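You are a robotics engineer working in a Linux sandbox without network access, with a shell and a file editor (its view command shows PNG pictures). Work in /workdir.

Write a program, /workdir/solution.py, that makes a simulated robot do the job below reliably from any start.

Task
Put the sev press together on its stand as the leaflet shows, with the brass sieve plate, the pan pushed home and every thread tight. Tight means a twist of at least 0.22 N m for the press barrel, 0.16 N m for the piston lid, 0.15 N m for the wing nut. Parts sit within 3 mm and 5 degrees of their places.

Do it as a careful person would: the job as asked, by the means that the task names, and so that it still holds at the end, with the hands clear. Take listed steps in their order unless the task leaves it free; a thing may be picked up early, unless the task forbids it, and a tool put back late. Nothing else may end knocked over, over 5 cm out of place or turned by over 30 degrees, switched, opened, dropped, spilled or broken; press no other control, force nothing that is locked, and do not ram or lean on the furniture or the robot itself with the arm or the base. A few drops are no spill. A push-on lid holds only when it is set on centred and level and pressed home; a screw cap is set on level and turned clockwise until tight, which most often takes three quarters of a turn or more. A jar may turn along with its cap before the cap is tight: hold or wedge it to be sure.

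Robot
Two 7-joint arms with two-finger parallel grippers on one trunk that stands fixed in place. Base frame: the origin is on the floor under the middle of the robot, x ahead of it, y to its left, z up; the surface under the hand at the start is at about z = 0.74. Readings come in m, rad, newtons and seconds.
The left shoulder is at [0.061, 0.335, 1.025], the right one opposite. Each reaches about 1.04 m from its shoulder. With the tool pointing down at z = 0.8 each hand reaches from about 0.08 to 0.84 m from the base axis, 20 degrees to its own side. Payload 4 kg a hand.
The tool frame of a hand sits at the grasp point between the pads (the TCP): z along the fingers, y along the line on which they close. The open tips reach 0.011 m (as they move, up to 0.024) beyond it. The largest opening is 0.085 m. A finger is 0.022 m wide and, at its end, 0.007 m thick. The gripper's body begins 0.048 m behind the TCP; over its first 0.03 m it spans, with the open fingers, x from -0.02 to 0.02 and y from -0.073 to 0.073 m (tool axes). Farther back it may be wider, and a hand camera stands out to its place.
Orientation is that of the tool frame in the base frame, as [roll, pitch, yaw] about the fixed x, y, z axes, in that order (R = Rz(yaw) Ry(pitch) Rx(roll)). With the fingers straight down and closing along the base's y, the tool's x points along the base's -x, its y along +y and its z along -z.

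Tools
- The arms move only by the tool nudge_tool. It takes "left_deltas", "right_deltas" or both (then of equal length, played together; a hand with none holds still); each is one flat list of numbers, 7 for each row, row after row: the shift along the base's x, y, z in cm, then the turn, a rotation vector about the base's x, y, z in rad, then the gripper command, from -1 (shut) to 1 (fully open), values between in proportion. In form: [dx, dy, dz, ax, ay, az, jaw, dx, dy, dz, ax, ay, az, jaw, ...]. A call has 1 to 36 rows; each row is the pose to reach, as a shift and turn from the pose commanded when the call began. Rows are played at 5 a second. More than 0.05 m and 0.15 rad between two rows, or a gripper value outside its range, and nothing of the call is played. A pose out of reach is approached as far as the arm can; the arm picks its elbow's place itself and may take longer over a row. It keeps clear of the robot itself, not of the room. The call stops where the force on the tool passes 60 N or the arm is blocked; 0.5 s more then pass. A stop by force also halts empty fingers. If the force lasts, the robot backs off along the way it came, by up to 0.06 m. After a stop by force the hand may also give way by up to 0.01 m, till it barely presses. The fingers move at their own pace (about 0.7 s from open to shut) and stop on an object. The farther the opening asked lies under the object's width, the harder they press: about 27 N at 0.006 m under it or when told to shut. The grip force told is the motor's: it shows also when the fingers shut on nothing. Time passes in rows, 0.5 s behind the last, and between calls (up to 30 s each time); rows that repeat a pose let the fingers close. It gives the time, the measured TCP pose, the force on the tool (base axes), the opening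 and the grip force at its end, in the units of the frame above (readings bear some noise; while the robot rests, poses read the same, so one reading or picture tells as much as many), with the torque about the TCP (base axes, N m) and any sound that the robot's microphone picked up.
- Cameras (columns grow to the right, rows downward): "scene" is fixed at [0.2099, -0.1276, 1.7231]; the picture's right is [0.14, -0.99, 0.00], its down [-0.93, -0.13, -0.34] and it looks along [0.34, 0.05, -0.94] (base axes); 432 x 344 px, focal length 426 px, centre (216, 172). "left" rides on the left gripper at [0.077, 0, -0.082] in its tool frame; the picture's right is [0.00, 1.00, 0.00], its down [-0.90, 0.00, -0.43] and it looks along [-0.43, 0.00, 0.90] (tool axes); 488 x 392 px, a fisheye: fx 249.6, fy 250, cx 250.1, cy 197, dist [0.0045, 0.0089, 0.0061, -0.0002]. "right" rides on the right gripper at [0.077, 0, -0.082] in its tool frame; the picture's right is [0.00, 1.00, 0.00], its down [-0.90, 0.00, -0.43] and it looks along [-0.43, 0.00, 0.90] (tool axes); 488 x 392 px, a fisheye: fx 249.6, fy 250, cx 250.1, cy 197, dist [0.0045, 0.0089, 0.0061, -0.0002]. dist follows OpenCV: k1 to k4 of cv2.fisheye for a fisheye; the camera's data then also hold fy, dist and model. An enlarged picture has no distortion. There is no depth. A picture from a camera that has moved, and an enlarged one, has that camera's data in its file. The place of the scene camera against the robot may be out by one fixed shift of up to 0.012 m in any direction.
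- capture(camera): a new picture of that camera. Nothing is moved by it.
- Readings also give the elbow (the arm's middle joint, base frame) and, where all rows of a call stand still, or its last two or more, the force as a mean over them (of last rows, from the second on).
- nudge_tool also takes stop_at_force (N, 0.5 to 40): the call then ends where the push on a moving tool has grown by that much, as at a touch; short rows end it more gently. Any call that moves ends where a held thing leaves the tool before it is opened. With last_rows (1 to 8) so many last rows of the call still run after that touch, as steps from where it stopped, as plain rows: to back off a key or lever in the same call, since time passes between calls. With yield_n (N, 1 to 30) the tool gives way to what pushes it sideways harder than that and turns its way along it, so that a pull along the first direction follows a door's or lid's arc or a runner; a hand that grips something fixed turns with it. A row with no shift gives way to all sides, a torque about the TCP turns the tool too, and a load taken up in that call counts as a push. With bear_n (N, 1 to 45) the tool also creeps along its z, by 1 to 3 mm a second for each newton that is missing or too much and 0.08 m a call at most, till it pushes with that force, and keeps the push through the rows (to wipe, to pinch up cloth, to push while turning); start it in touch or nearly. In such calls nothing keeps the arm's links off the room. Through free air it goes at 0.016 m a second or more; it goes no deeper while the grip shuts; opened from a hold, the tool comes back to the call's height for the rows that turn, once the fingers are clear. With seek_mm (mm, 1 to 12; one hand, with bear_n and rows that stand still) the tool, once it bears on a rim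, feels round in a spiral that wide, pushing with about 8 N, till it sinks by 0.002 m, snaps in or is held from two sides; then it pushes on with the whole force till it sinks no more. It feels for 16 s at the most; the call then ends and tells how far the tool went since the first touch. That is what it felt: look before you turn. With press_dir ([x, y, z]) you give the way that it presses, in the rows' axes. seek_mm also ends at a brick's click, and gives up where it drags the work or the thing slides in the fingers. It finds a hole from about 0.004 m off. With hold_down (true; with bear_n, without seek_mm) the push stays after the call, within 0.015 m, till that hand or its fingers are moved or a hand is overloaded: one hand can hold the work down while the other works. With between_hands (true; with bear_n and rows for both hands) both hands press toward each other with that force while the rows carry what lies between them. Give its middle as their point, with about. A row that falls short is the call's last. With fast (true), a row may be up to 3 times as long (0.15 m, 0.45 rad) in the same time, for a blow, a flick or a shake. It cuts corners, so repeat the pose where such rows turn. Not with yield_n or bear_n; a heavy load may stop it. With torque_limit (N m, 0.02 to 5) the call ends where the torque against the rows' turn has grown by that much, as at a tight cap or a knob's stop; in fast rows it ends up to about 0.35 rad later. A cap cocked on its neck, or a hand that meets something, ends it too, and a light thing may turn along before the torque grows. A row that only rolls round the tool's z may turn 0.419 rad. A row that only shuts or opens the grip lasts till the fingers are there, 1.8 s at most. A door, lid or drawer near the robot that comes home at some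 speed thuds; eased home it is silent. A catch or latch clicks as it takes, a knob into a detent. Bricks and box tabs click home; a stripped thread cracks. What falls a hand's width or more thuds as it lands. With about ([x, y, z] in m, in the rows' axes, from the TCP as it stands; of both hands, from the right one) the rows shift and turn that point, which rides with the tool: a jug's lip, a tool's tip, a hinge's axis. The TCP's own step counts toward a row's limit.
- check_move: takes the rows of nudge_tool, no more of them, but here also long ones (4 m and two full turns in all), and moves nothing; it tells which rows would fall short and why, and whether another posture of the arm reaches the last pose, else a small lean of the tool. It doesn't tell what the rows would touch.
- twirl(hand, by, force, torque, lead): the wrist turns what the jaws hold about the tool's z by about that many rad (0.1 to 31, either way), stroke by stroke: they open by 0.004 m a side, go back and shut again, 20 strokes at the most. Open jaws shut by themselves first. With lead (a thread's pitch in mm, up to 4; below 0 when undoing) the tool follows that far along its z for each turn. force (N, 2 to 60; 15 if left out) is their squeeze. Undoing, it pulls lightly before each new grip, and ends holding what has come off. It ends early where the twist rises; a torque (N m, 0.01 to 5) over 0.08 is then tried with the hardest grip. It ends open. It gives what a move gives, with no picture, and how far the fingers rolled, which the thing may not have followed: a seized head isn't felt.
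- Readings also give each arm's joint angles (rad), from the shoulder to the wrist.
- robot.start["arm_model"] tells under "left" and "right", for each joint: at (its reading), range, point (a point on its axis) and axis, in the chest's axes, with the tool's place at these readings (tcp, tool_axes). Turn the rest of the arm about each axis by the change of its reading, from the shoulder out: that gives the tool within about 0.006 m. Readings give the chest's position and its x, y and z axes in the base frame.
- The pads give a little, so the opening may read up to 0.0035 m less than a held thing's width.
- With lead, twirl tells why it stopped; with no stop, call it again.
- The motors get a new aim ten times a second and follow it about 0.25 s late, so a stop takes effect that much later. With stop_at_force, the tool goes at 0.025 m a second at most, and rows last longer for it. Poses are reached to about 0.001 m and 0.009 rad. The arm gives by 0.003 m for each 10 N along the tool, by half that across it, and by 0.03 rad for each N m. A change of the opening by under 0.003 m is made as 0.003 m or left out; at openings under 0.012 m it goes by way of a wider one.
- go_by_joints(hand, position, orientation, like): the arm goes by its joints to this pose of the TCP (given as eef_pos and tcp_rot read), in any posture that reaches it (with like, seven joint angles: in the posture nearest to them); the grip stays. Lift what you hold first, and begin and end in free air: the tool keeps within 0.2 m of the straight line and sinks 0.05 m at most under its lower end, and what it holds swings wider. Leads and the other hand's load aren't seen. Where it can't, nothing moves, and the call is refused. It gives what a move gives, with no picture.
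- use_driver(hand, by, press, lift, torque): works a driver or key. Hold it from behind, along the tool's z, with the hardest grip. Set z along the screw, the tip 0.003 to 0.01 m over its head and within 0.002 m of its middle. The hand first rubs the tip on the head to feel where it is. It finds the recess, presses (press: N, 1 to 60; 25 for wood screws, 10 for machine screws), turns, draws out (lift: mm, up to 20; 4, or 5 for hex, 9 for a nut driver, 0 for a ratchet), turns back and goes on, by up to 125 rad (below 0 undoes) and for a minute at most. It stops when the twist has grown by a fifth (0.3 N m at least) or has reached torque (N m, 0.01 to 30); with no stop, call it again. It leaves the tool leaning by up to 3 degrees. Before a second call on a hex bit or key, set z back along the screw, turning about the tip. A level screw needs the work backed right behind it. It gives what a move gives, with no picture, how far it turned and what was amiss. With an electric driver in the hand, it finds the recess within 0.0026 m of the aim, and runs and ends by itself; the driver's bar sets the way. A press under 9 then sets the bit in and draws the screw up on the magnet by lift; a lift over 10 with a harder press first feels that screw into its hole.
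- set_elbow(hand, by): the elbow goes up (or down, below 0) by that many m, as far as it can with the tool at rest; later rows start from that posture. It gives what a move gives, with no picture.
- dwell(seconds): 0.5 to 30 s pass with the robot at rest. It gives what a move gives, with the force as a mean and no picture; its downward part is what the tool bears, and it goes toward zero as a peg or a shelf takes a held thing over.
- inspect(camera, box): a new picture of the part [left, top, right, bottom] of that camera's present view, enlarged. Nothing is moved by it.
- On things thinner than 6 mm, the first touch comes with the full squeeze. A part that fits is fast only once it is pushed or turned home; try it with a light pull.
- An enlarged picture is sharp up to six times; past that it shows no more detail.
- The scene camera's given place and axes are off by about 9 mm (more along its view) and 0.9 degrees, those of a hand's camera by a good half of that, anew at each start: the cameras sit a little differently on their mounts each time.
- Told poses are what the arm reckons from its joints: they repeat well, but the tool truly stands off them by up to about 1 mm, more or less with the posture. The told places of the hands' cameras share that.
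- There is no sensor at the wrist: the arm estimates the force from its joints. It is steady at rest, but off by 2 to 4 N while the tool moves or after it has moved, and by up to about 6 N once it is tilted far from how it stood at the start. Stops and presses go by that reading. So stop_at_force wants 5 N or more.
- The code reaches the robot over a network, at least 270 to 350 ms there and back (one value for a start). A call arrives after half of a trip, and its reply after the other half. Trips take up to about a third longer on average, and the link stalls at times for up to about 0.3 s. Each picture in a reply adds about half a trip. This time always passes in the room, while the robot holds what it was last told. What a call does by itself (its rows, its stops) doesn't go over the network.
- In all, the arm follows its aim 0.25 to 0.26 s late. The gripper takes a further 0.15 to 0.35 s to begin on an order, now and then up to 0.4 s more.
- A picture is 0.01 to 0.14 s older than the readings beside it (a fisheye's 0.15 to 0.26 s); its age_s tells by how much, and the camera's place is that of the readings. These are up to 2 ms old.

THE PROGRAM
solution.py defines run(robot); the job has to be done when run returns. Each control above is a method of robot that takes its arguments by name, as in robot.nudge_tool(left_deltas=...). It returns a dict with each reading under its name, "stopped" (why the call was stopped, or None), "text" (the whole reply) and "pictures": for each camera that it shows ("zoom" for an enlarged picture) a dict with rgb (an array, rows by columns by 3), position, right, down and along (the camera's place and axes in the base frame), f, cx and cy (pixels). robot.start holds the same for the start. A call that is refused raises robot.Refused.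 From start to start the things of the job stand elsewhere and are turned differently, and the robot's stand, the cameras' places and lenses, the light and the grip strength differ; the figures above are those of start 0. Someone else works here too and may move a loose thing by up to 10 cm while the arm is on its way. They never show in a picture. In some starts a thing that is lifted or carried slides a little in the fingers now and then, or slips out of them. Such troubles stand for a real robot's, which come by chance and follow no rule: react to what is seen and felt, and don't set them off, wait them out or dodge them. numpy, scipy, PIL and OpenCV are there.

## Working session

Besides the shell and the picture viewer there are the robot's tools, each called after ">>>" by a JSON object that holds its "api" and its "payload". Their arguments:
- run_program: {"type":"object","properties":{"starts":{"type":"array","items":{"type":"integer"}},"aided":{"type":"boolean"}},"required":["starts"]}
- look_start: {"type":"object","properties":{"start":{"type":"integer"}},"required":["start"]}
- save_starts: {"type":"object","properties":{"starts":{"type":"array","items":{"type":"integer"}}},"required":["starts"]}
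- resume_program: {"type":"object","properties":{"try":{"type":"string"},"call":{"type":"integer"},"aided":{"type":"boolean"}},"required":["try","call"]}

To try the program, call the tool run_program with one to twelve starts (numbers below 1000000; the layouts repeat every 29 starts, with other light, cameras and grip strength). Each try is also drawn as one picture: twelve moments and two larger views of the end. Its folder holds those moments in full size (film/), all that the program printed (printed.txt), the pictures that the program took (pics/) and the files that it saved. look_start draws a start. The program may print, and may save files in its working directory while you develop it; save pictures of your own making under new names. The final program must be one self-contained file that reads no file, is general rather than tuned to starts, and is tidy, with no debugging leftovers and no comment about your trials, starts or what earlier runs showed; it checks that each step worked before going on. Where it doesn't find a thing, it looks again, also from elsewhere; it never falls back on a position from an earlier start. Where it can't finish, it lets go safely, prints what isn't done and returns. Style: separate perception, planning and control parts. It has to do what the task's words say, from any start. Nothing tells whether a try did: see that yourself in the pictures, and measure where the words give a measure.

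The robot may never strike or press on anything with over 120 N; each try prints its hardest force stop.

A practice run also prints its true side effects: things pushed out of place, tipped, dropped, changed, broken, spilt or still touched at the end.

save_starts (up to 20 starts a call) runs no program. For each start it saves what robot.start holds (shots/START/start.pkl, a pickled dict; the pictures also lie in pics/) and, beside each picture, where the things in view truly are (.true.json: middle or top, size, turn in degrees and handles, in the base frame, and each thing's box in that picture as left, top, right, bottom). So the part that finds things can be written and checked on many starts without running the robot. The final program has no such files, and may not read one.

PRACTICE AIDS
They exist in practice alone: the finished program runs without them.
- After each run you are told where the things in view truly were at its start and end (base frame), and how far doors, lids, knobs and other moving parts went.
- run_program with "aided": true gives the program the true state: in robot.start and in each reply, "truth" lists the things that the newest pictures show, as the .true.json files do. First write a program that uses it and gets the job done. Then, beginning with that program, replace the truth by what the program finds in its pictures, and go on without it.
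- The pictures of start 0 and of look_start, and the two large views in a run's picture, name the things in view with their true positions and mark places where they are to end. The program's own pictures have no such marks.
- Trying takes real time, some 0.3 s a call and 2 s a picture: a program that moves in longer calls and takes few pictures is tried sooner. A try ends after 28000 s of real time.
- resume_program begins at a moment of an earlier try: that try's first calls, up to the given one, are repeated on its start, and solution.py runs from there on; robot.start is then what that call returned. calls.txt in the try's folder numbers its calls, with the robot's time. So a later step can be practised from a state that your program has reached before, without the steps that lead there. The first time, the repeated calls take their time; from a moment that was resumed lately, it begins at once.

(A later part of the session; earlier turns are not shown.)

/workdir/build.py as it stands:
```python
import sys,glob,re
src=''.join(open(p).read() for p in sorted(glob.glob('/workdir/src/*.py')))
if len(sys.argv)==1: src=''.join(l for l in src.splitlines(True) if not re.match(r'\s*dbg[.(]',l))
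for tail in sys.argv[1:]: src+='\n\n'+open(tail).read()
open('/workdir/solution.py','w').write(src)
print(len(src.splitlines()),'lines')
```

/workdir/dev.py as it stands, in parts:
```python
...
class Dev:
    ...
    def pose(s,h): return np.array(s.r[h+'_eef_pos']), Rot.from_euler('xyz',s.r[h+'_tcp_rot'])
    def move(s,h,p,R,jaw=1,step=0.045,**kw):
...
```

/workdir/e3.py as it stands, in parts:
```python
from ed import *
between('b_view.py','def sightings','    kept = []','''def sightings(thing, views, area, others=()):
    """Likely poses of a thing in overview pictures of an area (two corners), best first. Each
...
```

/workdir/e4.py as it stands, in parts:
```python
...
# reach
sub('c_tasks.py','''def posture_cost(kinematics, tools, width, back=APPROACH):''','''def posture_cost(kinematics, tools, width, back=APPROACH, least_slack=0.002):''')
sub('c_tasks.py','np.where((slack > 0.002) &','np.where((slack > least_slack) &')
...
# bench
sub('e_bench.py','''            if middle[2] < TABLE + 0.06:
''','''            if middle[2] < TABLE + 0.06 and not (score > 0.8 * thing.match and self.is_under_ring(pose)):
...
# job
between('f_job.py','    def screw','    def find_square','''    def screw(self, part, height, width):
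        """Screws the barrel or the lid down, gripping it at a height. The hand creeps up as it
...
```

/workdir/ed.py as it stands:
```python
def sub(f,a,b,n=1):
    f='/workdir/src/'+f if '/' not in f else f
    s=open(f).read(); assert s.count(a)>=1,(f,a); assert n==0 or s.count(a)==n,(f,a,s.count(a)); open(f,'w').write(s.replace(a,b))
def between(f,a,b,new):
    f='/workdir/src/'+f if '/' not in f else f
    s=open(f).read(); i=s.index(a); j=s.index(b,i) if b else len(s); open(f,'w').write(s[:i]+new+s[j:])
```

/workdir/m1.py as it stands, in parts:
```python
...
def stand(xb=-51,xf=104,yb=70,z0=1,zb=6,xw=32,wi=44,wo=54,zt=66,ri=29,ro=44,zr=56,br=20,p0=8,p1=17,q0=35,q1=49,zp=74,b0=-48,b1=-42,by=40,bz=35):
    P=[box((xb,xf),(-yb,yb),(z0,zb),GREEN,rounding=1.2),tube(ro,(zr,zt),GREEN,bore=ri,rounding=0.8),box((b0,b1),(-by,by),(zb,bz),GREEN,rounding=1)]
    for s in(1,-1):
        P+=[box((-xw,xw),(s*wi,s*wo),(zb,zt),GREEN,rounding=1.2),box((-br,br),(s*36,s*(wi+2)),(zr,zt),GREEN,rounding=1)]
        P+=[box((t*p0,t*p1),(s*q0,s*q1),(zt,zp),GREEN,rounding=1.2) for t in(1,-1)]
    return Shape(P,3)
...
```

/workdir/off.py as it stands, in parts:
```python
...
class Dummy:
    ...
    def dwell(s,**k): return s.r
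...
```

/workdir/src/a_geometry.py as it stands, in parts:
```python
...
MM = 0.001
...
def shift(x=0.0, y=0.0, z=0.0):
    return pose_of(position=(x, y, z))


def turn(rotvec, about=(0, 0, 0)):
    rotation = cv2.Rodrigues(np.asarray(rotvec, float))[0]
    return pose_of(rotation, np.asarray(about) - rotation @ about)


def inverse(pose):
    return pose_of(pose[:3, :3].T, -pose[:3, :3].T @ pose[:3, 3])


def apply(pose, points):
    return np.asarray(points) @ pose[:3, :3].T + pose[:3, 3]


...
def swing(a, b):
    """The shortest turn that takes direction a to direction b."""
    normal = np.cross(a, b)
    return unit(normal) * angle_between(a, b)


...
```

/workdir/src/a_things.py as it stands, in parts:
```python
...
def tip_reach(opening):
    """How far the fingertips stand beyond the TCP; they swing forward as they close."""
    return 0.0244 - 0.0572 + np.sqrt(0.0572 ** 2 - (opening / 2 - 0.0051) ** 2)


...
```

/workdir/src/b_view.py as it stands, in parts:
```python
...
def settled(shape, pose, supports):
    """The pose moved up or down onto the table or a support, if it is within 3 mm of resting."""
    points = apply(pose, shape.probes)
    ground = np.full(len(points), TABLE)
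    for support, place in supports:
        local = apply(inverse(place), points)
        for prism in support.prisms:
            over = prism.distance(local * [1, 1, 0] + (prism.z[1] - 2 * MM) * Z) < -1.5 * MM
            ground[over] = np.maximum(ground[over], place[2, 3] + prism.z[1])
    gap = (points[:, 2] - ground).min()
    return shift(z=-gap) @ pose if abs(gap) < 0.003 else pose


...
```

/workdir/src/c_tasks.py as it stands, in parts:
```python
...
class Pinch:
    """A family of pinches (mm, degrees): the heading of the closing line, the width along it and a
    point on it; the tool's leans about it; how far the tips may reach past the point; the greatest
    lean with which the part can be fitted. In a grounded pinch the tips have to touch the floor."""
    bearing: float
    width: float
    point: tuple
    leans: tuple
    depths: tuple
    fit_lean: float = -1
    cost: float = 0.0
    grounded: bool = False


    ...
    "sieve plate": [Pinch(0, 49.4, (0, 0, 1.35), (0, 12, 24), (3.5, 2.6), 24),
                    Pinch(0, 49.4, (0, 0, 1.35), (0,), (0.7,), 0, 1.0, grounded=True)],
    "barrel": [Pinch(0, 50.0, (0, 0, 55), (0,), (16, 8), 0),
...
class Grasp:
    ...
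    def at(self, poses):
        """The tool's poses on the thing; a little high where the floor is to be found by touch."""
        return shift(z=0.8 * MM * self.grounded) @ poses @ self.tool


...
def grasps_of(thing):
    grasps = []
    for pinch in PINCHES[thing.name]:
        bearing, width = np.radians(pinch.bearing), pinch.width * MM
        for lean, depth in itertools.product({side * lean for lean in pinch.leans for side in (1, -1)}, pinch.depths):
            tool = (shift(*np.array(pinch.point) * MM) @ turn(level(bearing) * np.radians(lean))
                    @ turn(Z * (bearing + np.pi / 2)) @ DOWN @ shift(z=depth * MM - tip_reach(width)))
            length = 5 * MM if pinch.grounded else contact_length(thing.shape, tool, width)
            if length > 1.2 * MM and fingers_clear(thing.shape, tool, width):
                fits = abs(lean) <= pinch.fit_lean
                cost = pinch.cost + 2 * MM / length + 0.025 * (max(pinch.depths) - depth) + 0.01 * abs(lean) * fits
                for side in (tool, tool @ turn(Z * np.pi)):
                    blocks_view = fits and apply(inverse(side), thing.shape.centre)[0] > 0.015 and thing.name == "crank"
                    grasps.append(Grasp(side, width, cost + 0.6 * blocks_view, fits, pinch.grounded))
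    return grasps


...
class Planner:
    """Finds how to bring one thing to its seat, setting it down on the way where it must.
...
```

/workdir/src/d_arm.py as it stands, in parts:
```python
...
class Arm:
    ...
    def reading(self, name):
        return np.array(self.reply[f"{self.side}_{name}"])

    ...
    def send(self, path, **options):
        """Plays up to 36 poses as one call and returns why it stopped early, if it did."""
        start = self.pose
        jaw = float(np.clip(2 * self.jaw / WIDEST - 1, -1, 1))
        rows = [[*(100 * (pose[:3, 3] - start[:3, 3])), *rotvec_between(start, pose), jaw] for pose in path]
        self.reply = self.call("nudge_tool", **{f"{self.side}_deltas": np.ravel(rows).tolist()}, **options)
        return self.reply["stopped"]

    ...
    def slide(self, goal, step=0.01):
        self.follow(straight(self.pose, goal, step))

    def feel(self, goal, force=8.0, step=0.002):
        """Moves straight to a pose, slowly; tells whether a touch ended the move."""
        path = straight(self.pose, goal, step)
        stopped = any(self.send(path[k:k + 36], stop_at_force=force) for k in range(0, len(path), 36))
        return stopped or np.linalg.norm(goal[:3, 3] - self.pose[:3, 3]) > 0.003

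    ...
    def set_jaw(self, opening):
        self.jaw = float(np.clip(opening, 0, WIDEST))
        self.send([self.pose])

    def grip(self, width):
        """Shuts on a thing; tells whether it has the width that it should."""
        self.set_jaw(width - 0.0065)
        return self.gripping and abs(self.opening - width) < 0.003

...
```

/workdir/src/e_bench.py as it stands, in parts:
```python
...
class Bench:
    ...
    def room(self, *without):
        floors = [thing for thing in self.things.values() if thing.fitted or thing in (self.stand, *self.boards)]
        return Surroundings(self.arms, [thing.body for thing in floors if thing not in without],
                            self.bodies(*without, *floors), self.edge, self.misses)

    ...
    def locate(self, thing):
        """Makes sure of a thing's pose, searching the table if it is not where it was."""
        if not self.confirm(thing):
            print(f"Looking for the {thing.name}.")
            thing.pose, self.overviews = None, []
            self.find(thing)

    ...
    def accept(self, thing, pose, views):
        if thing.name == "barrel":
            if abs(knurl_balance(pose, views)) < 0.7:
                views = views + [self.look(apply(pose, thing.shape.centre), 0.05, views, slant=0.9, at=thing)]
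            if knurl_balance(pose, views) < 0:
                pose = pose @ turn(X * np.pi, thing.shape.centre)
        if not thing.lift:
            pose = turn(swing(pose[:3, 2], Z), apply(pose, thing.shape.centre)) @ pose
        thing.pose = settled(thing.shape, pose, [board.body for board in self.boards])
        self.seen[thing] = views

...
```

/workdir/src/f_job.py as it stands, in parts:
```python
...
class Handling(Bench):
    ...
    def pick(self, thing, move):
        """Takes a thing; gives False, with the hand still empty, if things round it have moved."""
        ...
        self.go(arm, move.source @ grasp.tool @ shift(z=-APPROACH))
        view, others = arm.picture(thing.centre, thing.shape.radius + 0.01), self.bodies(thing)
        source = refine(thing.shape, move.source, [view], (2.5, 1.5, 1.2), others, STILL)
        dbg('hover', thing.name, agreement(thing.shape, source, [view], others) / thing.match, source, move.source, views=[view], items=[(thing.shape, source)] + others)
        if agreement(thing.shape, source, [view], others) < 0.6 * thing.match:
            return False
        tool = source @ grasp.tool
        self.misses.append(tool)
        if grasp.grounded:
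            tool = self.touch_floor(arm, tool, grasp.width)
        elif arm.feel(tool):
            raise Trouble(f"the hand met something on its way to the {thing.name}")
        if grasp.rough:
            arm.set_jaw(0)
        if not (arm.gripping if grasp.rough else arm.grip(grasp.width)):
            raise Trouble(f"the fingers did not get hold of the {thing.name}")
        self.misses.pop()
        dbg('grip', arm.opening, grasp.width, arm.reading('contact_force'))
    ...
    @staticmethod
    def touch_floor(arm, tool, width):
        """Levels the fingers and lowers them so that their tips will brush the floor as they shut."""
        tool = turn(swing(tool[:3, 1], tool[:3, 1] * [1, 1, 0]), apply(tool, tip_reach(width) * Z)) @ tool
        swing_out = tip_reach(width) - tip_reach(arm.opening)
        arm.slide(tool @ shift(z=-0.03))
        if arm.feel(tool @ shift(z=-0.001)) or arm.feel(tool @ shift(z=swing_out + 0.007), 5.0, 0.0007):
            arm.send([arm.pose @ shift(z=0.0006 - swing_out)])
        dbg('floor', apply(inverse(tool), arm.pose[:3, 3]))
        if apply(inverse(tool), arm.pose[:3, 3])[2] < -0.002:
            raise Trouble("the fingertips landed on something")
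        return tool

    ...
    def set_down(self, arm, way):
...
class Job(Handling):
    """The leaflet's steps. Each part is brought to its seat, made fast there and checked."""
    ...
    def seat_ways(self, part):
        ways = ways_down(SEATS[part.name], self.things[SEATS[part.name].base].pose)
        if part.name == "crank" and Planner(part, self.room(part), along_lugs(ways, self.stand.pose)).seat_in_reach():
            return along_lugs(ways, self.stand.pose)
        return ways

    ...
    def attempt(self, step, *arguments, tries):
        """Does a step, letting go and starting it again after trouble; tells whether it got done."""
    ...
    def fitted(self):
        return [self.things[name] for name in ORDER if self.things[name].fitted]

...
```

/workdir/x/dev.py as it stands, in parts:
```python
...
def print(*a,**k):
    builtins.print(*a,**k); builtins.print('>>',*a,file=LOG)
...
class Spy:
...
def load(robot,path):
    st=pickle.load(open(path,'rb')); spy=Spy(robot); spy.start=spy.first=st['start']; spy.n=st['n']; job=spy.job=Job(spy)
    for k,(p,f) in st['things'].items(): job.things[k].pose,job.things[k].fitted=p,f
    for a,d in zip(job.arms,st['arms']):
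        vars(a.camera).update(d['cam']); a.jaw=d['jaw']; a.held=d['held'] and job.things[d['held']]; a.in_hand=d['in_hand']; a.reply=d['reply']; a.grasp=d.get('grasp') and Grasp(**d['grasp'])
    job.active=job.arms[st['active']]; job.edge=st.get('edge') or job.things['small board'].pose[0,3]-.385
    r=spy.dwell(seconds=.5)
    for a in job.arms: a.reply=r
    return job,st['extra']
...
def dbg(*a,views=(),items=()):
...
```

```bash
cd /workdir && cat > x/r2.py <<'EOF'
def run(robot):
    s=robot.start
    for k in('left_eef_pos','left_tcp_rot','left_opening','left_contact_force','stopped'): builtins.print(k,s.get(k))
    r=robot.inspect(camera='left',box=[150,150,350,350])
    for t in r.get('truth') or []:
        if 'brass' in t['name'] or 'stand' in t['name']: builtins.print(t)
    builtins.print('tip z',s['left_eef_pos'][2]-tip_reach(s['left_opening']),'at width',s['left_eef_pos'][2]-tip_reach(.0494))
    r=robot.nudge_tool(left_deltas=[0,0,0,0,0,0,2*.0429/.085-1])
    builtins.print(r['text'])
    r=robot.inspect(camera='left',box=[150,150,350,350])
    for t in r.get('truth') or []:
        if 'brass' in t['name']: builtins.print(t)
EOF
python build.py x/dev.py x/r2.py; sed -n 228,256p runs/053_start100/calls.txt | tr '\n' ';'
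```

```text
2614 lines
228 616.9 s nudge_tool;229 617.3 s capture;230 618.6 s nudge_tool;231 619.0 s inspect;232 624.8 s nudge_tool;233 630.7 s nudge_tool;234 632.1 s nudge_tool;235 634.5 s nudge_tool;236 634.9 s inspect;237 637.8 s nudge_tool;238 638.2 s inspect;239 640.1 s nudge_tool;240 640.5 s inspect;241 643.6 s nudge_tool;242 644.0 s inspect;243 647.5 s nudge_tool;244 650.7 s nudge_tool;245 652.3 s nudge_tool;246 652.7 s capture;247 654.0 s nudge_tool;248 654.4 s inspect;249 655.9 s nudge_tool;250 659.9 s nudge_tool;251 662.8 s nudge_tool;252 663.9 s nudge_tool;253 666.5 s nudge_tool;254 668.6 s nudge_tool;255 670.4 s nudge_tool;256 670.8 s inspect;
```

>>> {"api": "resume_program", "payload": {"try": "053_start100", "call": 232, "aided": true}}

```text
start 100: the program ran to its end; ended at 632 s after 3 calls; force stops 0; side effects: press sieve is still touched; picture: runs/056_start100/film.png
truly, at the start (base frame, m): press stand middle [0.625, 0.042, 0.777], turned -113.0 degrees; catch pan middle [0.679, 0.331, 0.771], turned -151.0 degrees; lugged cup middle [0.555, 0.331, 0.762], turned -34.0 degrees; brass sieve plate middle [0.605, 0.215, 0.759], turned -87.0 degrees; crank middle [0.572, -0.298, 0.759], turned -3.0 degrees; press barrel middle [0.651, -0.13, 0.787], turned -90.0 degrees; piston lid middle [0.674, -0.218, 0.779], turned -177.0 degrees; wing nut middle [0.473, -0.139, 0.747], turned 151.0 degrees; barrel board middle [0.606, -0.18, 0.748], turned -90.0 degrees; cup and plate board middle [0.612, 0.276, 0.749], turned -87.0 degrees; steel slot plate middle [0.68, 0.219, 0.759], turned -87.0 degrees
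truly, at the end (base frame, m): press stand middle [0.611, 0.04, 0.777], turned -112.0 degrees; catch pan middle [0.627, 0.034, 0.769], turned -113.0 degrees; lugged cup middle [0.637, 0.03, 0.808], turned -112.0 degrees; brass sieve plate middle [0.553, 0.055, 0.749], turned -102.0 degrees; crank middle [0.572, -0.298, 0.759], turned -3.0 degrees; press barrel middle [0.651, -0.13, 0.787], turned -90.0 degrees; piston lid middle [0.674, -0.218, 0.779], turned -177.0 degrees; wing nut middle [0.473, -0.139, 0.747], turned 151.0 degrees; steel slot plate middle [0.68, 0.219, 0.759], turned -87.0 degrees; cup and plate board middle [0.612, 0.276, 0.749], turned -87.0 degrees; barrel board middle [0.606, -0.18, 0.748], turned -90.0 degrees; press leaflet middle [0.871, -0.048, 0.873], turned -82.0 degrees
left_eef_pos [0.5524, 0.0555, 0.7682]
left_tcp_rot [3.138, 0.0, -0.56]
left_opening 0.0721
left_contact_force [0.9, -0.9, -1.9]
stopped None
{'name': 'press stand', 'centre': [0.611, 0.04, 0.777], 'size': [0.14, 0.155, 0.074], 'yaw': -112.0, 'tilt': 0, 'foot_top_z': [0.74, 0.814]}
{'name': 'brass sieve plate', 'centre': [0.553, 0.056, 0.749], 'size': [0.049, 0.049, 0.003], 'yaw': -104.0, 'tilt': 0, 'foot_top_z': [0.748, 0.751]}
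tip z 0.7528965957545622 at width 0.7472628620040107
clock: 631.3
left_eef_pos: [0.5534, 0.0543, 0.7721]
left_tcp_rot: [3.138, -0.004, -0.56]
left_contact_force: [-0.4, -0.3, 3.4]
left_mean force: [-0.28, -0.37, 2.62]
left_ft_torque: [-0.05, 0.12, -0.08]
left_opening: 0.0435
left_grasp_force: 1.5
left_joint angles: [0.424, 0.902, -0.15, 1.395, 0.152, 0.853, -0.056]
left_elbow: [0.3631, 0.2, 1.287]
right_eef_pos: [0.4199, -0.3789, 1.0595]
right_tcp_rot: [3.133, -0.002, 0.004]
right_contact_force: [0.4, -0.5, -0.3]
right_mean force: [0.36, -0.47, -0.35]
right_ft_torque: [0.04, 0.12, -0.02]
right_opening: 0.0355
right_grasp_force: 0.0
right_joint angles: [-0.129, 0.134, 0.002, 1.669, 0.007, 1.335, 0.134]
right_elbow: [0.1151, -0.343, 1.4419]
left joints allow a turn about the tool's z of: [3.665, -3.84]
chest position: [0.0001, 0.0001, 1.0248]
chest axes: [[1.0, 0.0, 0.0001], [0.0, 1.0, 0.0], [-0.0001, 0.0, 1.0]]
{'name': 'brass sieve plate', 'centre': [0.553, 0.055, 0.749], 'size': [0.049, 0.049, 0.003], 'yaw': -102.0, 'tilt': 0, 'foot_top_z': [0.748, 0.751]}
```

>>> {"api": "resume_program", "payload": {"try": "053_start100", "call": 252, "aided": true}}

```text
start 100: the program ran to its end; ended at 667 s after 3 calls; force stops 0; side effects: press sieve is still touched; picture: runs/057_start100/film.png
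truly, at the start (base frame, m): press stand middle [0.625, 0.042, 0.777], turned -113.0 degrees; catch pan middle [0.679, 0.331, 0.771], turned -151.0 degrees; lugged cup middle [0.555, 0.331, 0.762], turned -34.0 degrees; brass sieve plate middle [0.605, 0.215, 0.759], turned -87.0 degrees; crank middle [0.572, -0.298, 0.759], turned -3.0 degrees; press barrel middle [0.651, -0.13, 0.787], turned -90.0 degrees; piston lid middle [0.674, -0.218, 0.779], turned -177.0 degrees; wing nut middle [0.473, -0.139, 0.747], turned 151.0 degrees; barrel board middle [0.606, -0.18, 0.748], turned -90.0 degrees; cup and plate board middle [0.612, 0.276, 0.749], turned -87.0 degrees; steel slot plate middle [0.68, 0.219, 0.759], turned -87.0 degrees
truly, at the end (base frame, m): press stand middle [0.611, 0.04, 0.777], turned -112.0 degrees; catch pan middle [0.628, 0.035, 0.769], turned -112.0 degrees; lugged cup middle [0.637, 0.03, 0.808], turned -112.0 degrees; brass sieve plate middle [0.554, 0.053, 0.749], turned -104.0 degrees; crank middle [0.572, -0.298, 0.759], turned -3.0 degrees; press barrel middle [0.651, -0.13, 0.787], turned -90.0 degrees; piston lid middle [0.674, -0.218, 0.779], turned -177.0 degrees; wing nut middle [0.473, -0.139, 0.747], turned 151.0 degrees; steel slot plate middle [0.68, 0.219, 0.759], turned -87.0 degrees; cup and plate board middle [0.612, 0.276, 0.749], turned -87.0 degrees; barrel board middle [0.606, -0.18, 0.748], turned -90.0 degrees; press leaflet middle [0.871, -0.048, 0.873], turned -82.0 degrees
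left_eef_pos [0.5521, 0.0553, 0.7675]
left_tcp_rot [3.142, -0.005, 0.208]
left_opening 0.058
left_contact_force [-1.3, -0.6, -1.5]
stopped None
{'name': 'press stand', 'centre': [0.611, 0.04, 0.777], 'size': [0.14, 0.155, 0.074], 'yaw': -112.0, 'tilt': 0, 'foot_top_z': [0.74, 0.814]}
{'name': 'brass sieve plate', 'centre': [0.553, 0.055, 0.749], 'size': [0.049, 0.049, 0.003], 'yaw': -102.0, 'tilt': 0, 'foot_top_z': [0.748, 0.751]}
tip z 0.7483324139486929 at width 0.7465628620040107
clock: 666.0
left_eef_pos: [0.5548, 0.0537, 0.7722]
left_tcp_rot: [3.14, -0.009, 0.215]
left_contact_force: [0.8, -1.7, 3.6]
left_mean force: [0.23, -0.74, 1.48]
left_ft_torque: [0.14, 0.31, -0.11]
left_opening: 0.0432
left_grasp_force: 1.3
left_joint angles: [0.525, 0.892, 0.028, 1.398, -0.024, 0.845, -0.705]
left_elbow: [0.3461, 0.171, 1.289]
right_eef_pos: [0.4199, -0.3789, 1.0595]
right_tcp_rot: [3.133, -0.002, 0.004]
right_contact_force: [0.2, -0.3, -0.8]
right_mean force: [0.35, -0.19, -0.8]
right_ft_torque: [-0.07, 0.14, -0.02]
right_opening: 0.0355
right_grasp_force: 0.0
right_joint angles: [-0.129, 0.134, 0.002, 1.669, 0.007, 1.335, 0.134]
right_elbow: [0.1151, -0.343, 1.4419]
left joints allow a turn about the tool's z of: [4.538, -2.967]
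chest position: [0.0001, 0.0001, 1.0248]
chest axes: [[1.0, 0.0, 0.0001], [0.0, 1.0, 0.0], [-0.0001, 0.0, 1.0]]
{'name': 'brass sieve plate', 'centre': [0.554, 0.053, 0.749], 'size': [0.049, 0.049, 0.003], 'yaw': -104.0, 'tilt': 0, 'foot_top_z': [0.748, 0.751]}
```

```bash
cd /workdir && cat > x/r3.py <<'EOF'
def run(robot):
    first=pickle.load(open('/workdir/shots/100/start.pkl','rb'))
    spy=Spy(robot); spy.start=spy.first=first; spy.n=252; job=spy.job=Job(spy)
    r=spy.dwell(seconds=.5)
    for a in job.arms: a.reply=r; a.jaw=a.opening
    arm=job.arms[0]; home=arm.pose; P=builtins.print
    def plate():
        r=robot.capture(camera='left')
        return np.array([t['centre'] for t in r['truth'] if 'brass' in t['name']][0])
    for deeper in (0,1,2,3,1.5,0.5,-0.5,2.5):
        arm.slide(shift(z=.006)@arm.pose); arm.set_jaw(.058)
        c=plate(); t=home.copy(); t[:2,3]=c[:2]
        arm.slide(shift(z=.004)@t)
        arm.send([shift(z=-deeper*MM)@t]*2)
        z0=arm.pose[2,3]; f0=arm.reading('contact_force')
        ok=arm.grip(.0494)
        P(deeper,'z0',round(z0,4),f0,'ok',ok,arm.opening,'moved',((arm.pose-t)[:3,3]*1e3).round(1),arm.reading('contact_force'),arm.reply['stopped'],c)
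        arm.set_jaw(.058)
EOF
python build.py x/dev.py x/r3.py
```

```text
2620 lines
```

>>> {"api": "resume_program", "payload": {"try": "053_start100", "call": 252, "aided": true}}

```text
start 100: the program ran to its end; ended at 741 s after 57 calls; force stops 0; side effects: none; picture: runs/058_start100/film.png
truly, at the start (base frame, m): press stand middle [0.625, 0.042, 0.777], turned -113.0 degrees; catch pan middle [0.679, 0.331, 0.771], turned -151.0 degrees; lugged cup middle [0.555, 0.331, 0.762], turned -34.0 degrees; brass sieve plate middle [0.605, 0.215, 0.759], turned -87.0 degrees; crank middle [0.572, -0.298, 0.759], turned -3.0 degrees; press barrel middle [0.651, -0.13, 0.787], turned -90.0 degrees; piston lid middle [0.674, -0.218, 0.779], turned -177.0 degrees; wing nut middle [0.473, -0.139, 0.747], turned 151.0 degrees; barrel board middle [0.606, -0.18, 0.748], turned -90.0 degrees; cup and plate board middle [0.612, 0.276, 0.749], turned -87.0 degrees; steel slot plate middle [0.68, 0.219, 0.759], turned -87.0 degrees
truly, at the end (base frame, m): press stand middle [0.611, 0.04, 0.777], turned -112.0 degrees; catch pan middle [0.628, 0.035, 0.769], turned -112.0 degrees; lugged cup middle [0.637, 0.03, 0.808], turned -112.0 degrees; brass sieve plate middle [0.549, 0.033, 0.749], turned -103.0 degrees; crank middle [0.572, -0.298, 0.759], turned -3.0 degrees; press barrel middle [0.651, -0.13, 0.787], turned -90.0 degrees; piston lid middle [0.674, -0.218, 0.779], turned -177.0 degrees; wing nut middle [0.473, -0.139, 0.747], turned 151.0 degrees; barrel board middle [0.606, -0.18, 0.748], turned -90.0 degrees; steel slot plate middle [0.68, 0.219, 0.759], turned -87.0 degrees; cup and plate board middle [0.612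, 0.276, 0.749], turned -87.0 degrees; press leaflet middle [0.871, -0.048, 0.873], turned -82.0 degrees
0 z0 0.7671 [-4.3  1.4  0.6] ok False 0.044 moved [ 2.9 -0.3  4.4] [-0.3 -0.1 -0.8] stopped in row 1 (left hand): the held thing left the tool; the commanded pose is now the measured one [0.553 0.055 0.749]
1 z0 0.7681 [-4.9  3.8  0. ] ok False 0.044 moved [ 1.9 -3.3  2.4] [-2.1  0.5  0.5] None [0.553 0.048 0.749]
2 z0 0.7672 [-0.8 -1.5  2.1] ok False 0.0428 moved [ 2.9 -0.8  5. ] [ 0.3 -1.6 -1.6] stopped in row 1 (left hand): the held thing left the tool; the commanded pose is now the measured one [0.549 0.037 0.749]
3 z0 0.7668 [-0.2 -1.3  3. ] ok True 0.0491 moved [2.  0.7 1.1] [-1.7  1.3  7.7] None [0.549 0.034 0.749]
1.5 z0 0.7667 [ 0.3 -1.3  0.7] ok True 0.0485 moved [ 0.7 -0.2  2.4] [-1.4 -0.2  7.2] None [0.549 0.034 0.749]
0.5 z0 0.7668 [ 1.6 -1.1 -1. ] ok False 0.0388 moved [ 0.8 -2.3  5.1] [-1.4 -2.   8.4] None [0.549 0.037 0.749]
-0.5 z0 0.7681 [ 0.9 -1.2 -0.4] ok False 0.0432 moved [ 1.2 -0.1  5. ] [ 0.6 -0.6 -1. ] stopped in row 1 (left hand): the held thing left the tool; the commanded pose is now the measured one [0.55  0.038 0.749]
2.5 z0 0.7666 [ 0.3 -0.6  4. ] ok True 0.0491 moved [1.  0.7 1.1] [0.  1.5 6.5] None [0.549 0.033 0.749]
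```

```bash
cd /workdir && cat > x/r3.py <<'EOF'
def run(robot):
    first=pickle.load(open('/workdir/shots/100/start.pkl','rb'))
    spy=Spy(robot); spy.start=spy.first=first; spy.n=252; job=spy.job=Job(spy)
    r=spy.dwell(seconds=.5)
    for a in job.arms: a.reply=r; a.jaw=a.opening
    arm=job.arms[0]; home=arm.pose; P=builtins.print
    def plate():
        r=robot.capture(camera='left')
        return [t for t in r['truth'] if 'brass' in t['name']][0]
    for deeper in (3,4,5,6,2,3,4,5,6,2,3,4,5,1,1,2,3):
        arm.slide(shift(z=.006)@arm.pose); arm.set_jaw(.058)
        c=np.array(plate()['centre']); t=home.copy(); t[:2,3]=c[:2]
        arm.slide(shift(z=.004)@t)
        arm.send([shift(z=-deeper*MM)@t]*2)
        z0=arm.pose[2,3]; f0=arm.reading('contact_force')[2]
        ok=arm.grip(.0494)
        P(deeper,'z0',round(z0,4),f0,'ok',ok,arm.opening,'moved',((arm.pose-t)[:3,3]*1e3).round(1),arm.reading('contact_force'),bool(arm.reply['stopped']),c[:2],end=' ')
        if ok:
            arm.send([shift(z=.008)@arm.pose]*2); q=plate(); P('lift',arm.opening,q['tilt'],round(arm.pose[2,3]-q['centre'][2],4))
            arm.feel(shift(z=.001)@t,5.,.001)
        else: P()
        arm.set_jaw(.058)
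EOF
python build.py x/dev.py x/r3.py
```

```text
2624 lines
```

>>> {"api": "resume_program", "payload": {"try": "053_start100", "call": 252, "aided": true}}

```text
start 100: the program ran to its end; ended at 864 s after 157 calls; force stops 1, the hardest at 60 N; side effects: none; picture: runs/059_start100/film.png
truly, at the start (base frame, m): press stand middle [0.625, 0.042, 0.777], turned -113.0 degrees; catch pan middle [0.679, 0.331, 0.771], turned -151.0 degrees; lugged cup middle [0.555, 0.331, 0.762], turned -34.0 degrees; brass sieve plate middle [0.605, 0.215, 0.759], turned -87.0 degrees; crank middle [0.572, -0.298, 0.759], turned -3.0 degrees; press barrel middle [0.651, -0.13, 0.787], turned -90.0 degrees; piston lid middle [0.674, -0.218, 0.779], turned -177.0 degrees; wing nut middle [0.473, -0.139, 0.747], turned 151.0 degrees; barrel board middle [0.606, -0.18, 0.748], turned -90.0 degrees; cup and plate board middle [0.612, 0.276, 0.749], turned -87.0 degrees; steel slot plate middle [0.68, 0.219, 0.759], turned -87.0 degrees
truly, at the end (base frame, m): press stand middle [0.611, 0.04, 0.777], turned -112.0 degrees; catch pan middle [0.626, 0.033, 0.769], turned -110.0 degrees; lugged cup middle [0.637, 0.03, 0.808], turned -112.0 degrees; brass sieve plate middle [0.543, 0.021, 0.749], turned -103.0 degrees; crank middle [0.572, -0.298, 0.759], turned -3.0 degrees; press barrel middle [0.651, -0.13, 0.787], turned -90.0 degrees; piston lid middle [0.674, -0.218, 0.779], turned -177.0 degrees; wing nut middle [0.473, -0.139, 0.747], turned 151.0 degrees; barrel board middle [0.606, -0.18, 0.748], turned -90.0 degrees; steel slot plate middle [0.68, 0.219, 0.759], turned -87.0 degrees; cup and plate board middle [0.612, 0.276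, 0.749], turned -87.0 degrees; press leaflet middle [0.871, -0.048, 0.873], turned -82.0 degrees
3 z0 0.7668 6.3 ok True 0.0488 moved [ 1.4 -1.1  1.4] [-3.5  1.7  6.4] False [0.553 0.055] lift 0.0488 0 0.0197
4 z0 0.767 5.7 ok True 0.0488 moved [ 1.6 -1.   1.4] [-4.7  0.7  8. ] False [0.553 0.055] lift 0.0384 0 0.0242
5 z0 0.767 6.6 ok False 0.0452 moved [ 3.1 -1.8  2.4] [-2.8  1.3  9.2] False [0.553 0.052] 
6 z0 0.7672 8.3 ok False 0.0399 moved [1.5 2.3 2.7] [-5.8  7.4 13.4] False [0.552 0.043] 
2 z0 0.7666 2.4 ok False 0.0432 moved [ 0.6 -1.7  5. ] [-0.5 -0.8 11.5] False [0.549 0.035] 
3 z0 0.7666 3.7 ok True 0.0488 moved [1.2 0.4 1.3] [-0.6  0.4  5.8] False [0.548 0.032] lift 0.0488 0 0.0193
4 z0 0.7667 5.2 ok True 0.0488 moved [ 0.9 -1.2  1.3] [-0.6 -2.   7.5] False [0.547 0.032] lift 0.0488 0 0.0197
5 z0 0.7667 6.1 ok True 0.0488 moved [ 1.8 -0.1  1.1] [ 0.  -0.4  8.6] False [0.546 0.032] lift 0.0488 0 0.0199
6 z0 0.7668 8.6 ok True 0.0485 moved [ 1.8 -0.4  1.6] [-1.5 -0.5 10.7] False [0.545 0.032] lift 0.0428 0 0.0236
2 z0 0.7665 1.5 ok True 0.0488 moved [ 0.6 -0.7  1.4] [ 0.5 -1.2  4.6] False [0.546 0.026] lift 0.0488 0 0.0192
3 z0 0.7668 2.8 ok True 0.0488 moved [ 0.1 -0.3  1.4] [-0.2 -1.4  6.4] False [0.545 0.026] lift 0.0488 0 0.0196
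4 z0 0.7668 5.2 ok True 0.0488 moved [ 1.3 -1.   1.5] [-0.4 -0.5  8.5] False [0.545 0.026] lift 0.0488 0 0.0194
5 z0 0.7665 6.8 ok True 0.0488 moved [0.2 1.1 1.2] [0.2 0.5 9.3] False [0.543 0.025] lift 0.0488 0 0.0184
1 z0 0.7667 1.7 ok True 0.0488 moved [0.4 0.6 1.4] [ 1.6 -0.2  3.5] False [0.544 0.025] lift 0.0488 0 0.019
1 z0 0.7676 -1.6 ok False 0.0435 moved [1.3 1.  5. ] [-0.4 -0.8  1. ] True [0.543 0.018] 
2 z0 0.7665 2.0 ok False 0.0396 moved [ 2.9 -0.7  5.4] [ 0.5 -0.7  8.5] False [0.542 0.024] 
3 z0 0.7666 5.0 ok True 0.0488 moved [0.5 0.1 1.4] [0.2 0.4 5.8] False [0.543 0.022] lift 0.0488 0 0.0187
```

```bash
cd /workdir && for f in runs/0[345]*/log.txt; do grep -A2 -B1 " floor " $f | tr '\n' '|' | sed 's/--|/\n/g' | sed "s#^#${f:5:12} #" | sed -E 's/at\[[^]]*\]//g; s/tilt[0-9]+ yaw-?[0-9]+//g; s/d\[[^]]*\] [0-9.]+deg//g' | cut -c1-230; [ -n "$(grep ' floor ' $f)" ] && echo; done | grep -v '^$' | grep -i plate
```

```text
050_start34/ 209 hover sieve plate 1.18   err[0 0 0] T0,-93 |213 floor [ 0.4 -0.3  1. ]|214 grip 48.8mm 49.4mm [ 0.3 -0.3  1.5]|218 in hand sieve plate 1.10   err[ 0  0 -2] T1,-102 |
```

```bash
cd /workdir && grep -n "grounded" src/*.py && python - <<'EOF'
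from ed import *
sub('c_tasks.py','''lean with which the part can be fitted. In a grounded pinch the tips have to touch the floor."""''','''lean with which the part can be fitted; how far the tips are pressed onto the floor, if they
    have to touch it."""''')
sub('c_tasks.py','''    cost: float = 0.0
    grounded: bool = False
''','''    cost: float = 0.0
    press: float = 0.0
''')
sub('c_tasks.py','0, 1.0, grounded=True)','0, 1.0, press=3.6)')
sub('c_tasks.py','grounded=True)','press=0.6)',2)
sub('c_tasks.py','''    grounded: bool = False
    rough''','''    press: float = 0.0
    rough''')
sub('c_tasks.py','0.8 * MM * self.grounded','0.8 * MM * (self.press > 0)')
sub('c_tasks.py','if pinch.grounded else','if pinch.press else')
sub('c_tasks.py','fits, pinch.grounded))','fits, pinch.press * MM))')
sub('c_tasks.py','if grasp.grounded:','if grasp.press:')
sub('f_job.py','''        if grasp.grounded:
            tool = self.touch_floor(arm, tool, grasp.width)''','''        if grasp.press:
            tool = self.touch_floor(arm, tool, grasp)''')
sub('f_job.py','''    def touch_floor(arm, tool, width):
        """Levels the fingers and lowers them so that their tips will brush the floor as they shut."""
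        tool = turn(swing(tool[:3, 1], tool[:3, 1] * [1, 1, 0]), apply(tool, tip_reach(width) * Z)) @ tool
        swing_out = tip_reach(width) - tip_reach(arm.opening)''','''    def touch_floor(arm, tool, grasp):
        """Levels the fingers and lowers them so that their tips will bear on the floor as they shut."""
        tool = turn(swing(tool[:3, 1], tool[:3, 1] * [1, 1, 0]), apply(tool, tip_reach(grasp.width) * Z)) @ tool
        swing_out = tip_reach(grasp.width) - tip_reach(arm.opening)''')
sub('f_job.py','shift(z=0.0006 - swing_out)','shift(z=grasp.press - swing_out)')
sub('e_bench.py','''        thing.pose = settled(thing.shape, pose, [board.body for board in self.boards])''','''        foot = (self.stand.shape.prisms[:1], self.stand.pose)
        thing.pose = settled(thing.shape, pose, [foot] + [(board.shape.prisms, board.pose) for board in self.boards])''')
sub('b_view.py','''    """The pose moved up or down onto the table or a support, if it is within 3 mm of resting."""''','''    """The pose moved up or down onto the table or a support (prisms and their pose), if it is
    within 3 mm of resting."""''')
sub('b_view.py','''    for support, place in supports:
        local = apply(inverse(place), points)
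        for prism in support.prisms:''','''    for prisms, place in supports:
        local = apply(inverse(place), points)
        for prism in prisms:''')
EOF
grep -n "grounded" src/*.py; grep -n "settled" src/*.py
```

```text
src/c_tasks.py:11:    lean with which the part can be fitted. In a grounded pinch the tips have to touch the floor."""
src/c_tasks.py:19:    grounded: bool = False
src/c_tasks.py:30:                    Pinch(0, 49.4, (0, 0, 1.35), (0,), (0.7,), 0, 1.0, grounded=True)],
src/c_tasks.py:42:                 Pinch(0, 35.4, (0, 0, 15), (120,), (3.5,), grounded=True),
src/c_tasks.py:43:                 *[Pinch(roll, 35.4, (0, 0, 15), (80, 90), (6,), grounded=True) for roll in (0, 9, -9, 17, -17)]],
src/c_tasks.py:55:    grounded: bool = False
src/c_tasks.py:60:        return shift(z=0.8 * MM * self.grounded) @ poses @ self.tool
src/c_tasks.py:83:            length = 5 * MM if pinch.grounded else contact_length(thing.shape, tool, width)
src/c_tasks.py:89:                    grasps.append(Grasp(side, width, cost + 0.6 * blocks_view, fits, pinch.grounded))
src/c_tasks.py:308:                if grasp.grounded:
src/f_job.py:25:        if grasp.grounded:
src/b_view.py:458:def settled(shape, pose, supports):
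src/e_bench.py:216:        thing.pose = settled(thing.shape, pose, [foot] + [(board.shape.prisms, board.pose) for board in self.boards])
```

```bash
cd /workdir && python - <<'EOF'
from ed import *
sub('e_bench.py','''        foot = (self.stand.shape.prisms[:1], self.stand.pose)
        thing.pose = settled(thing.shape, pose, [foot] + [(board.shape.prisms, board.pose) for board in self.boards])''','''        supports = [(board.shape.prisms, board.pose) for board in self.boards]
        if thing is not self.stand:
            supports.append((self.stand.shape.prisms[:1], self.stand.pose))
        thing.pose = settled(thing.shape, pose, supports)''')
EOF
sed -i "s/a.grasp=d.get('grasp') and Grasp(\*\*d\['grasp'\])/a.grasp=d.get('grasp') and Grasp(**{k.replace('grounded','press'):v for k,v in d['grasp'].items()})/" x/dev.py
cat > x/r4.py <<'EOF'
def run(robot):
    job,_=load(robot,'/workdir/runs/055_start100/291.pkl')
    plate=job.things['sieve plate']
    def step():
        job.locate(plate); job.misses.clear()
        m=Planner(plate,job.room(plate),job.seat_ways(plate)).move(plate.pose,1)
        dbg('plan',m,m.grasp.press)
        if job.pick(plate,m): job.set_down(m.arm,m.way)
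    for press in (3.6,3.6,3.6,3.6,2.6,2.6,2.6,4.6,4.6,4.6,1.6,1.6,3.6,3.6):
        for g in grasps_of(plate):
            if g.press: g.press=press*MM
        builtins.print(press,job.attempt(step,tries=1))
EOF
python build.py x/dev.py x/r4.py; ls runs/055_start100/*.pkl; grep -n "" runs/055_start100/calls.txt | sed -n '1,3p;83,86p'; wc -l runs/055_start100/calls.txt
```

```text
2619 lines
runs/055_start100/291.pkl
runs/055_start100/310.pkl
runs/055_start100/323.pkl
1:1 7.2 s go_by_joints
2:2 14.8 s go_by_joints
3:3 18.8 s nudge_tool
83:83 256.7 s inspect
84:84 273.7 s nudge_tool
85:85 274.0 s inspect
86:86 279.0 s nudge_tool
323 runs/055_start100/calls.txt
```

>>> {"api": "resume_program", "payload": {"try": "055_start100", "call": 291, "aided": true}}

```text
start 100: the program ran to its end; ended at 1598 s after 268 calls; force stops 0; side effects: none; picture: runs/060_start100/film.png
truly, at the start (base frame, m): press stand middle [0.625, 0.042, 0.777], turned -113.0 degrees; catch pan middle [0.679, 0.331, 0.771], turned -151.0 degrees; lugged cup middle [0.555, 0.331, 0.762], turned -34.0 degrees; brass sieve plate middle [0.605, 0.215, 0.759], turned -87.0 degrees; crank middle [0.572, -0.298, 0.759], turned -3.0 degrees; press barrel middle [0.651, -0.13, 0.787], turned -90.0 degrees; piston lid middle [0.674, -0.218, 0.779], turned -177.0 degrees; wing nut middle [0.473, -0.139, 0.747], turned 151.0 degrees; barrel board middle [0.606, -0.18, 0.748], turned -90.0 degrees; cup and plate board middle [0.612, 0.276, 0.749], turned -87.0 degrees; steel slot plate middle [0.68, 0.219, 0.759], turned -87.0 degrees
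truly, at the end (base frame, m): press stand middle [0.611, 0.04, 0.777], turned -112.0 degrees; catch pan middle [0.627, 0.034, 0.769], turned -113.0 degrees; lugged cup middle [0.637, 0.03, 0.808], turned -112.0 degrees; brass sieve plate middle [0.459, -0.002, 0.741], turned -95.0 degrees; crank middle [0.572, -0.298, 0.759], turned -3.0 degrees; press barrel middle [0.651, -0.13, 0.787], turned -90.0 degrees; piston lid middle [0.674, -0.218, 0.779], turned -177.0 degrees; wing nut middle [0.473, -0.139, 0.747], turned 151.0 degrees; barrel board middle [0.606, -0.18, 0.748], turned -90.0 degrees; steel slot plate middle [0.68, 0.219, 0.759], turned -87.0 degrees; cup and plate board middle [0.612, 0.276, 0.749], turned -87.0 degrees; press leaflet middle [0.871, -0.048, 0.873], turned -82.0 degrees
3.6 True
Trouble: the right arm was stopped: stopped in row 3 (right hand): the held thing left the tool; the commanded pose is now the measured one.
3.6 False
Trouble: the fingers did not get hold of the sieve plate.
3.6 False
Trouble: the fingers did not get hold of the sieve plate.
3.6 False
Trouble: the fingers did not get hold of the sieve plate.
2.6 False
Trouble: the fingers did not get hold of the sieve plate.
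2.6 False
Trouble: the fingers did not get hold of the sieve plate.
2.6 False
Trouble: the fingers did not get hold of the sieve plate.
4.6 False
Trouble: the fingers did not get hold of the sieve plate.
4.6 False
4.6 True
Trouble: the fingers did not get hold of the sieve plate.
1.6 False
Trouble: the fingers did not get hold of the sieve plate.
1.6 False
3.6 True
3.6 True
```

```bash
cd /workdir && cat runs/060_start100/log.txt | grep -v "neighbour\|== trouble" | cut -c1-140
```

```text
296 examine sieve plate 0.77 at[552  56 751] tilt0 yaw9 err[-1  0  2] T0,-104 d[-0.2  0.4  1.3] 0.0deg
296 plan left c3.1 lean 0>0 w49 o71 3.6mm
303 hover sieve plate 1.34 at[552  56 748] tilt0 yaw55 err[-1  0 -1] T0,-104 d[-0.2  0.1 -0.1] 0.0deg
307 floor [-0.6  0.3  3.9]
308 grip 48.8mm 49.4mm [ 0.  -0.3  4.6]
312 in hand sieve plate at[458   0 766] tilt0 yaw60 err[ 0  1 -1] T1,-98 d[-0.  -0.2 -0.5] 0.4deg
313 set down [ 0.2 -0.1  7.3] stopped in row 18 (left hand): the held thing left the tool; the commanded pose is now the
320 examine sieve plate 0.68 at[457  -5 741] tilt0 yaw59 err[0 0 0] T0,-97 d[-1.2 -4.9 -0.3] 0.0deg
320 plan right c3.0 lean 0>0 w49 o71 3.6mm
328 hover sieve plate 1.21 at[457  -5 741] tilt0 yaw133 err[0 0 0] T0,-97 d[-0.3  0.2  0.1] 0.0deg
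332 floor [0.4 0.3 4.8]
333 grip 49.1mm 49.4mm [ 0.1 -1.4  6.5]
>> Trouble: the right arm was stopped: stopped in row 3 (right hand): the held thing left the tool; the commanded pose is now the measured o
339 examine sieve plate 0.71 at[455  -2 742] tilt0 yaw134 err[0 1 1] T0,-95 d[-1.4  4.  -4.3] 0.6deg
339 plan right c3.0 lean 0>0 w49 o71 3.6mm
345 hover sieve plate 1.22 at[454  -3 741] tilt0 yaw128 err[-1  0  0] T0,-95 d[-0.3 -0.5  0.1] 0.0deg
349 floor [ 0.  -0.1  4.7]
>> Trouble: the fingers did not get hold of the sieve plate.
356 examine sieve plate 0.73 at[454   1 743] tilt0 yaw135 err[0 1 2] T0,-95 d[-0.7  3.3  1.3] 0.1deg
356 plan left c3.0 lean 0>0 w49 o71 3.6mm
363 hover sieve plate 1.19 at[453   0 741] tilt0 yaw50 err[-1  0  0] T0,-95 d[-0.4 -0.7 -0.3] 0.0deg
367 floor [ 0.3 -0.1  4.1]
>> Trouble: the fingers did not get hold of the sieve plate.
374 examine sieve plate 0.73 at[452  -2 741] tilt0 yaw137 err[-1  0  0] T0,-97 d[-1.6 -3.5 -0.6] 0.0deg
374 plan right c3.0 lean 0>0 w49 o71 2.6mm
381 hover sieve plate 1.21 at[452  -2 741] tilt0 yaw134 err[-1  0  0] T0,-97 d[ 0.   0.3 -0. ] 0.0deg
385 floor [-0.3  0.2  3.4]
>> Trouble: the fingers did not get hold of the sieve plate.
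392 examine sieve plate 0.71 at[452   1 742] tilt0 yaw140 err[1 1 1] T0,-95 d[-0.6  3.4  1.1] 0.0deg
392 plan right c3.0 lean 0>0 w49 o71 2.6mm
398 hover sieve plate 1.21 at[451   1 741] tilt0 yaw133 err[0 1 0] T0,-95 d[-0.5 -0.7  0.1] 0.0deg
402 floor [0.1 0.2 3.4]
>> Trouble: the fingers did not get hold of the sieve plate.
408 examine sieve plate 0.72 at[448   6 743] tilt0 yaw146 err[0 1 2] T0,-92 d[-3.6  5.2  1.7] 0.0deg
408 plan right c3.0 lean 0>0 w49 o71 2.6mm
414 hover sieve plate 1.23 at[447   6 742] tilt0 yaw-55 err[-1  1  1] T0,-92 d[-0.5 -0.4  0.1] 0.0deg
418 floor [-0.3 -0.2  2.7]
>> Trouble: the fingers did not get hold of the sieve plate.
426 examine sieve plate 0.74 at[448   8 743] tilt0 yaw146 err[0 1 2] T0,-92 d[0.1 1.2 1.2] 0.1deg
426 plan right c3.0 lean 0>0 w49 o71 4.6mm
434 hover sieve plate 1.24 at[448   7 741] tilt0 yaw126 err[0 0 0] T0,-92 d[-0.2 -0.4  0.1] 0.0deg
438 floor [ 0.7 -0.4  5.3]
>> Trouble: the fingers did not get hold of the sieve plate.
445 examine sieve plate 0.73 at[448   8 742] tilt0 yaw146 err[0 1 1] T0,-91 d[-0.4  0.7  0.9] 0.1deg
445 plan right c3.0 lean 0>0 w49 o71 4.6mm
451 hover sieve plate 1.22 at[447   8 741] tilt0 yaw134 err[-1  1  0] T0,-91 d[-0.1 -0.4  0.1] 0.0deg
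455 floor [0.1 0.4 5.2]
>> Trouble: the fingers did not get hold of the sieve plate.
462 examine sieve plate 0.73 at[446  12 742] tilt0 yaw149 err[0 1 1] T0,-89 d[-1.4  3.3  1. ] 0.1deg
462 plan right c3.0 lean 0>0 w49 o71 4.6mm
468 hover sieve plate 1.24 at[446  11 741] tilt0 yaw130 err[0 0 0] T0,-89 d[-0.2 -0.7  0.1] 0.0deg
472 floor [ 0.2 -0.1  5.2]
473 grip 49.1mm 49.4mm [ 0.5 -1.8  7.1]
476 in hand sieve plate at[458   0 765] tilt1 yaw120 err[-1  1 -1] T1,-100 d[ 0.1  0.1 -0.4] 0.8deg
477 set down [-0.3 -0.7 21.7] stopped in row 2 (right hand): the held thing left the tool; the commanded pose is now the
484 examine sieve plate 0.73 at[453  11 743] tilt0 yaw7 err[0 1 2] T0,-101 d[-4.5 11.9  1.4] 0.0deg
484 plan right c3.0 lean 0>0 w49 o71 1.6mm
490 hover sieve plate 1.25 at[453  11 741] tilt0 yaw125 err[0 1 0] T0,-101 d[-0.3 -0.6  0. ] 0.0deg
494 floor [0.3 0.2 2.6]
>> Trouble: the fingers did not get hold of the sieve plate.
501 examine sieve plate 0.73 at[453  12 743] tilt0 yaw6 err[0 1 2] T0,-100 d[-0.   1.1  1.7] 0.0deg
501 plan right c3.0 lean 0>0 w49 o71 1.6mm
507 hover sieve plate 1.22 at[453  12 742] tilt0 yaw136 err[0 1 1] T0,-100 d[-0.2 -0.4  0.1] 0.0deg
511 floor [0.1 0.5 2. ]
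>> Trouble: the fingers did not get hold of the sieve plate.
519 examine sieve plate 0.72 at[453  14 742] tilt0 yaw4 err[0 1 1] T0,-99 d[-0.4  1.9  0.9] 0.1deg
519 plan right c3.0 lean 0>0 w49 o71 3.6mm
525 hover sieve plate 1.24 at[452  14 741] tilt0 yaw126 err[-1  1  0] T0,-99 d[-0.5 -0.6  0. ] 0.0deg
529 floor [ 1.1 -0.   4.8]
530 grip 48.8mm 49.4mm [-0.7 -2.2  4.7]
533 in hand sieve plate at[458  -1 765] tilt1 yaw120 err[ 0  0 -1] T1,-105 d[-0.2 -0.1 -0.3] 1.1deg
534 set down [-0.4  0.4 -0.3]
541 examine sieve plate 0.70 at[458   1 742] tilt0 yaw124 err[0 1 1] T0,-105 d[0.7 0.5 1. ] 0.0deg
541 plan left c3.0 lean 0>0 w49 o71 3.6mm
548 hover sieve plate 1.15 at[458   0 741] tilt0 yaw50 err[0 0 0] T0,-105 d[-0.2 -0.8 -0.3] 0.0deg
552 floor [ 0.3 -0.   4.5]
553 grip 48.8mm 49.4mm [ 2.2 -0.4  5.1]
556 in hand sieve plate at[458   0 765] tilt1 yaw60 err[-1  0 -1] T1,-95 d[-0.4  0.3 -1. ] 0.6deg
557 set down [-0.2 -0.7 -0.5]
```

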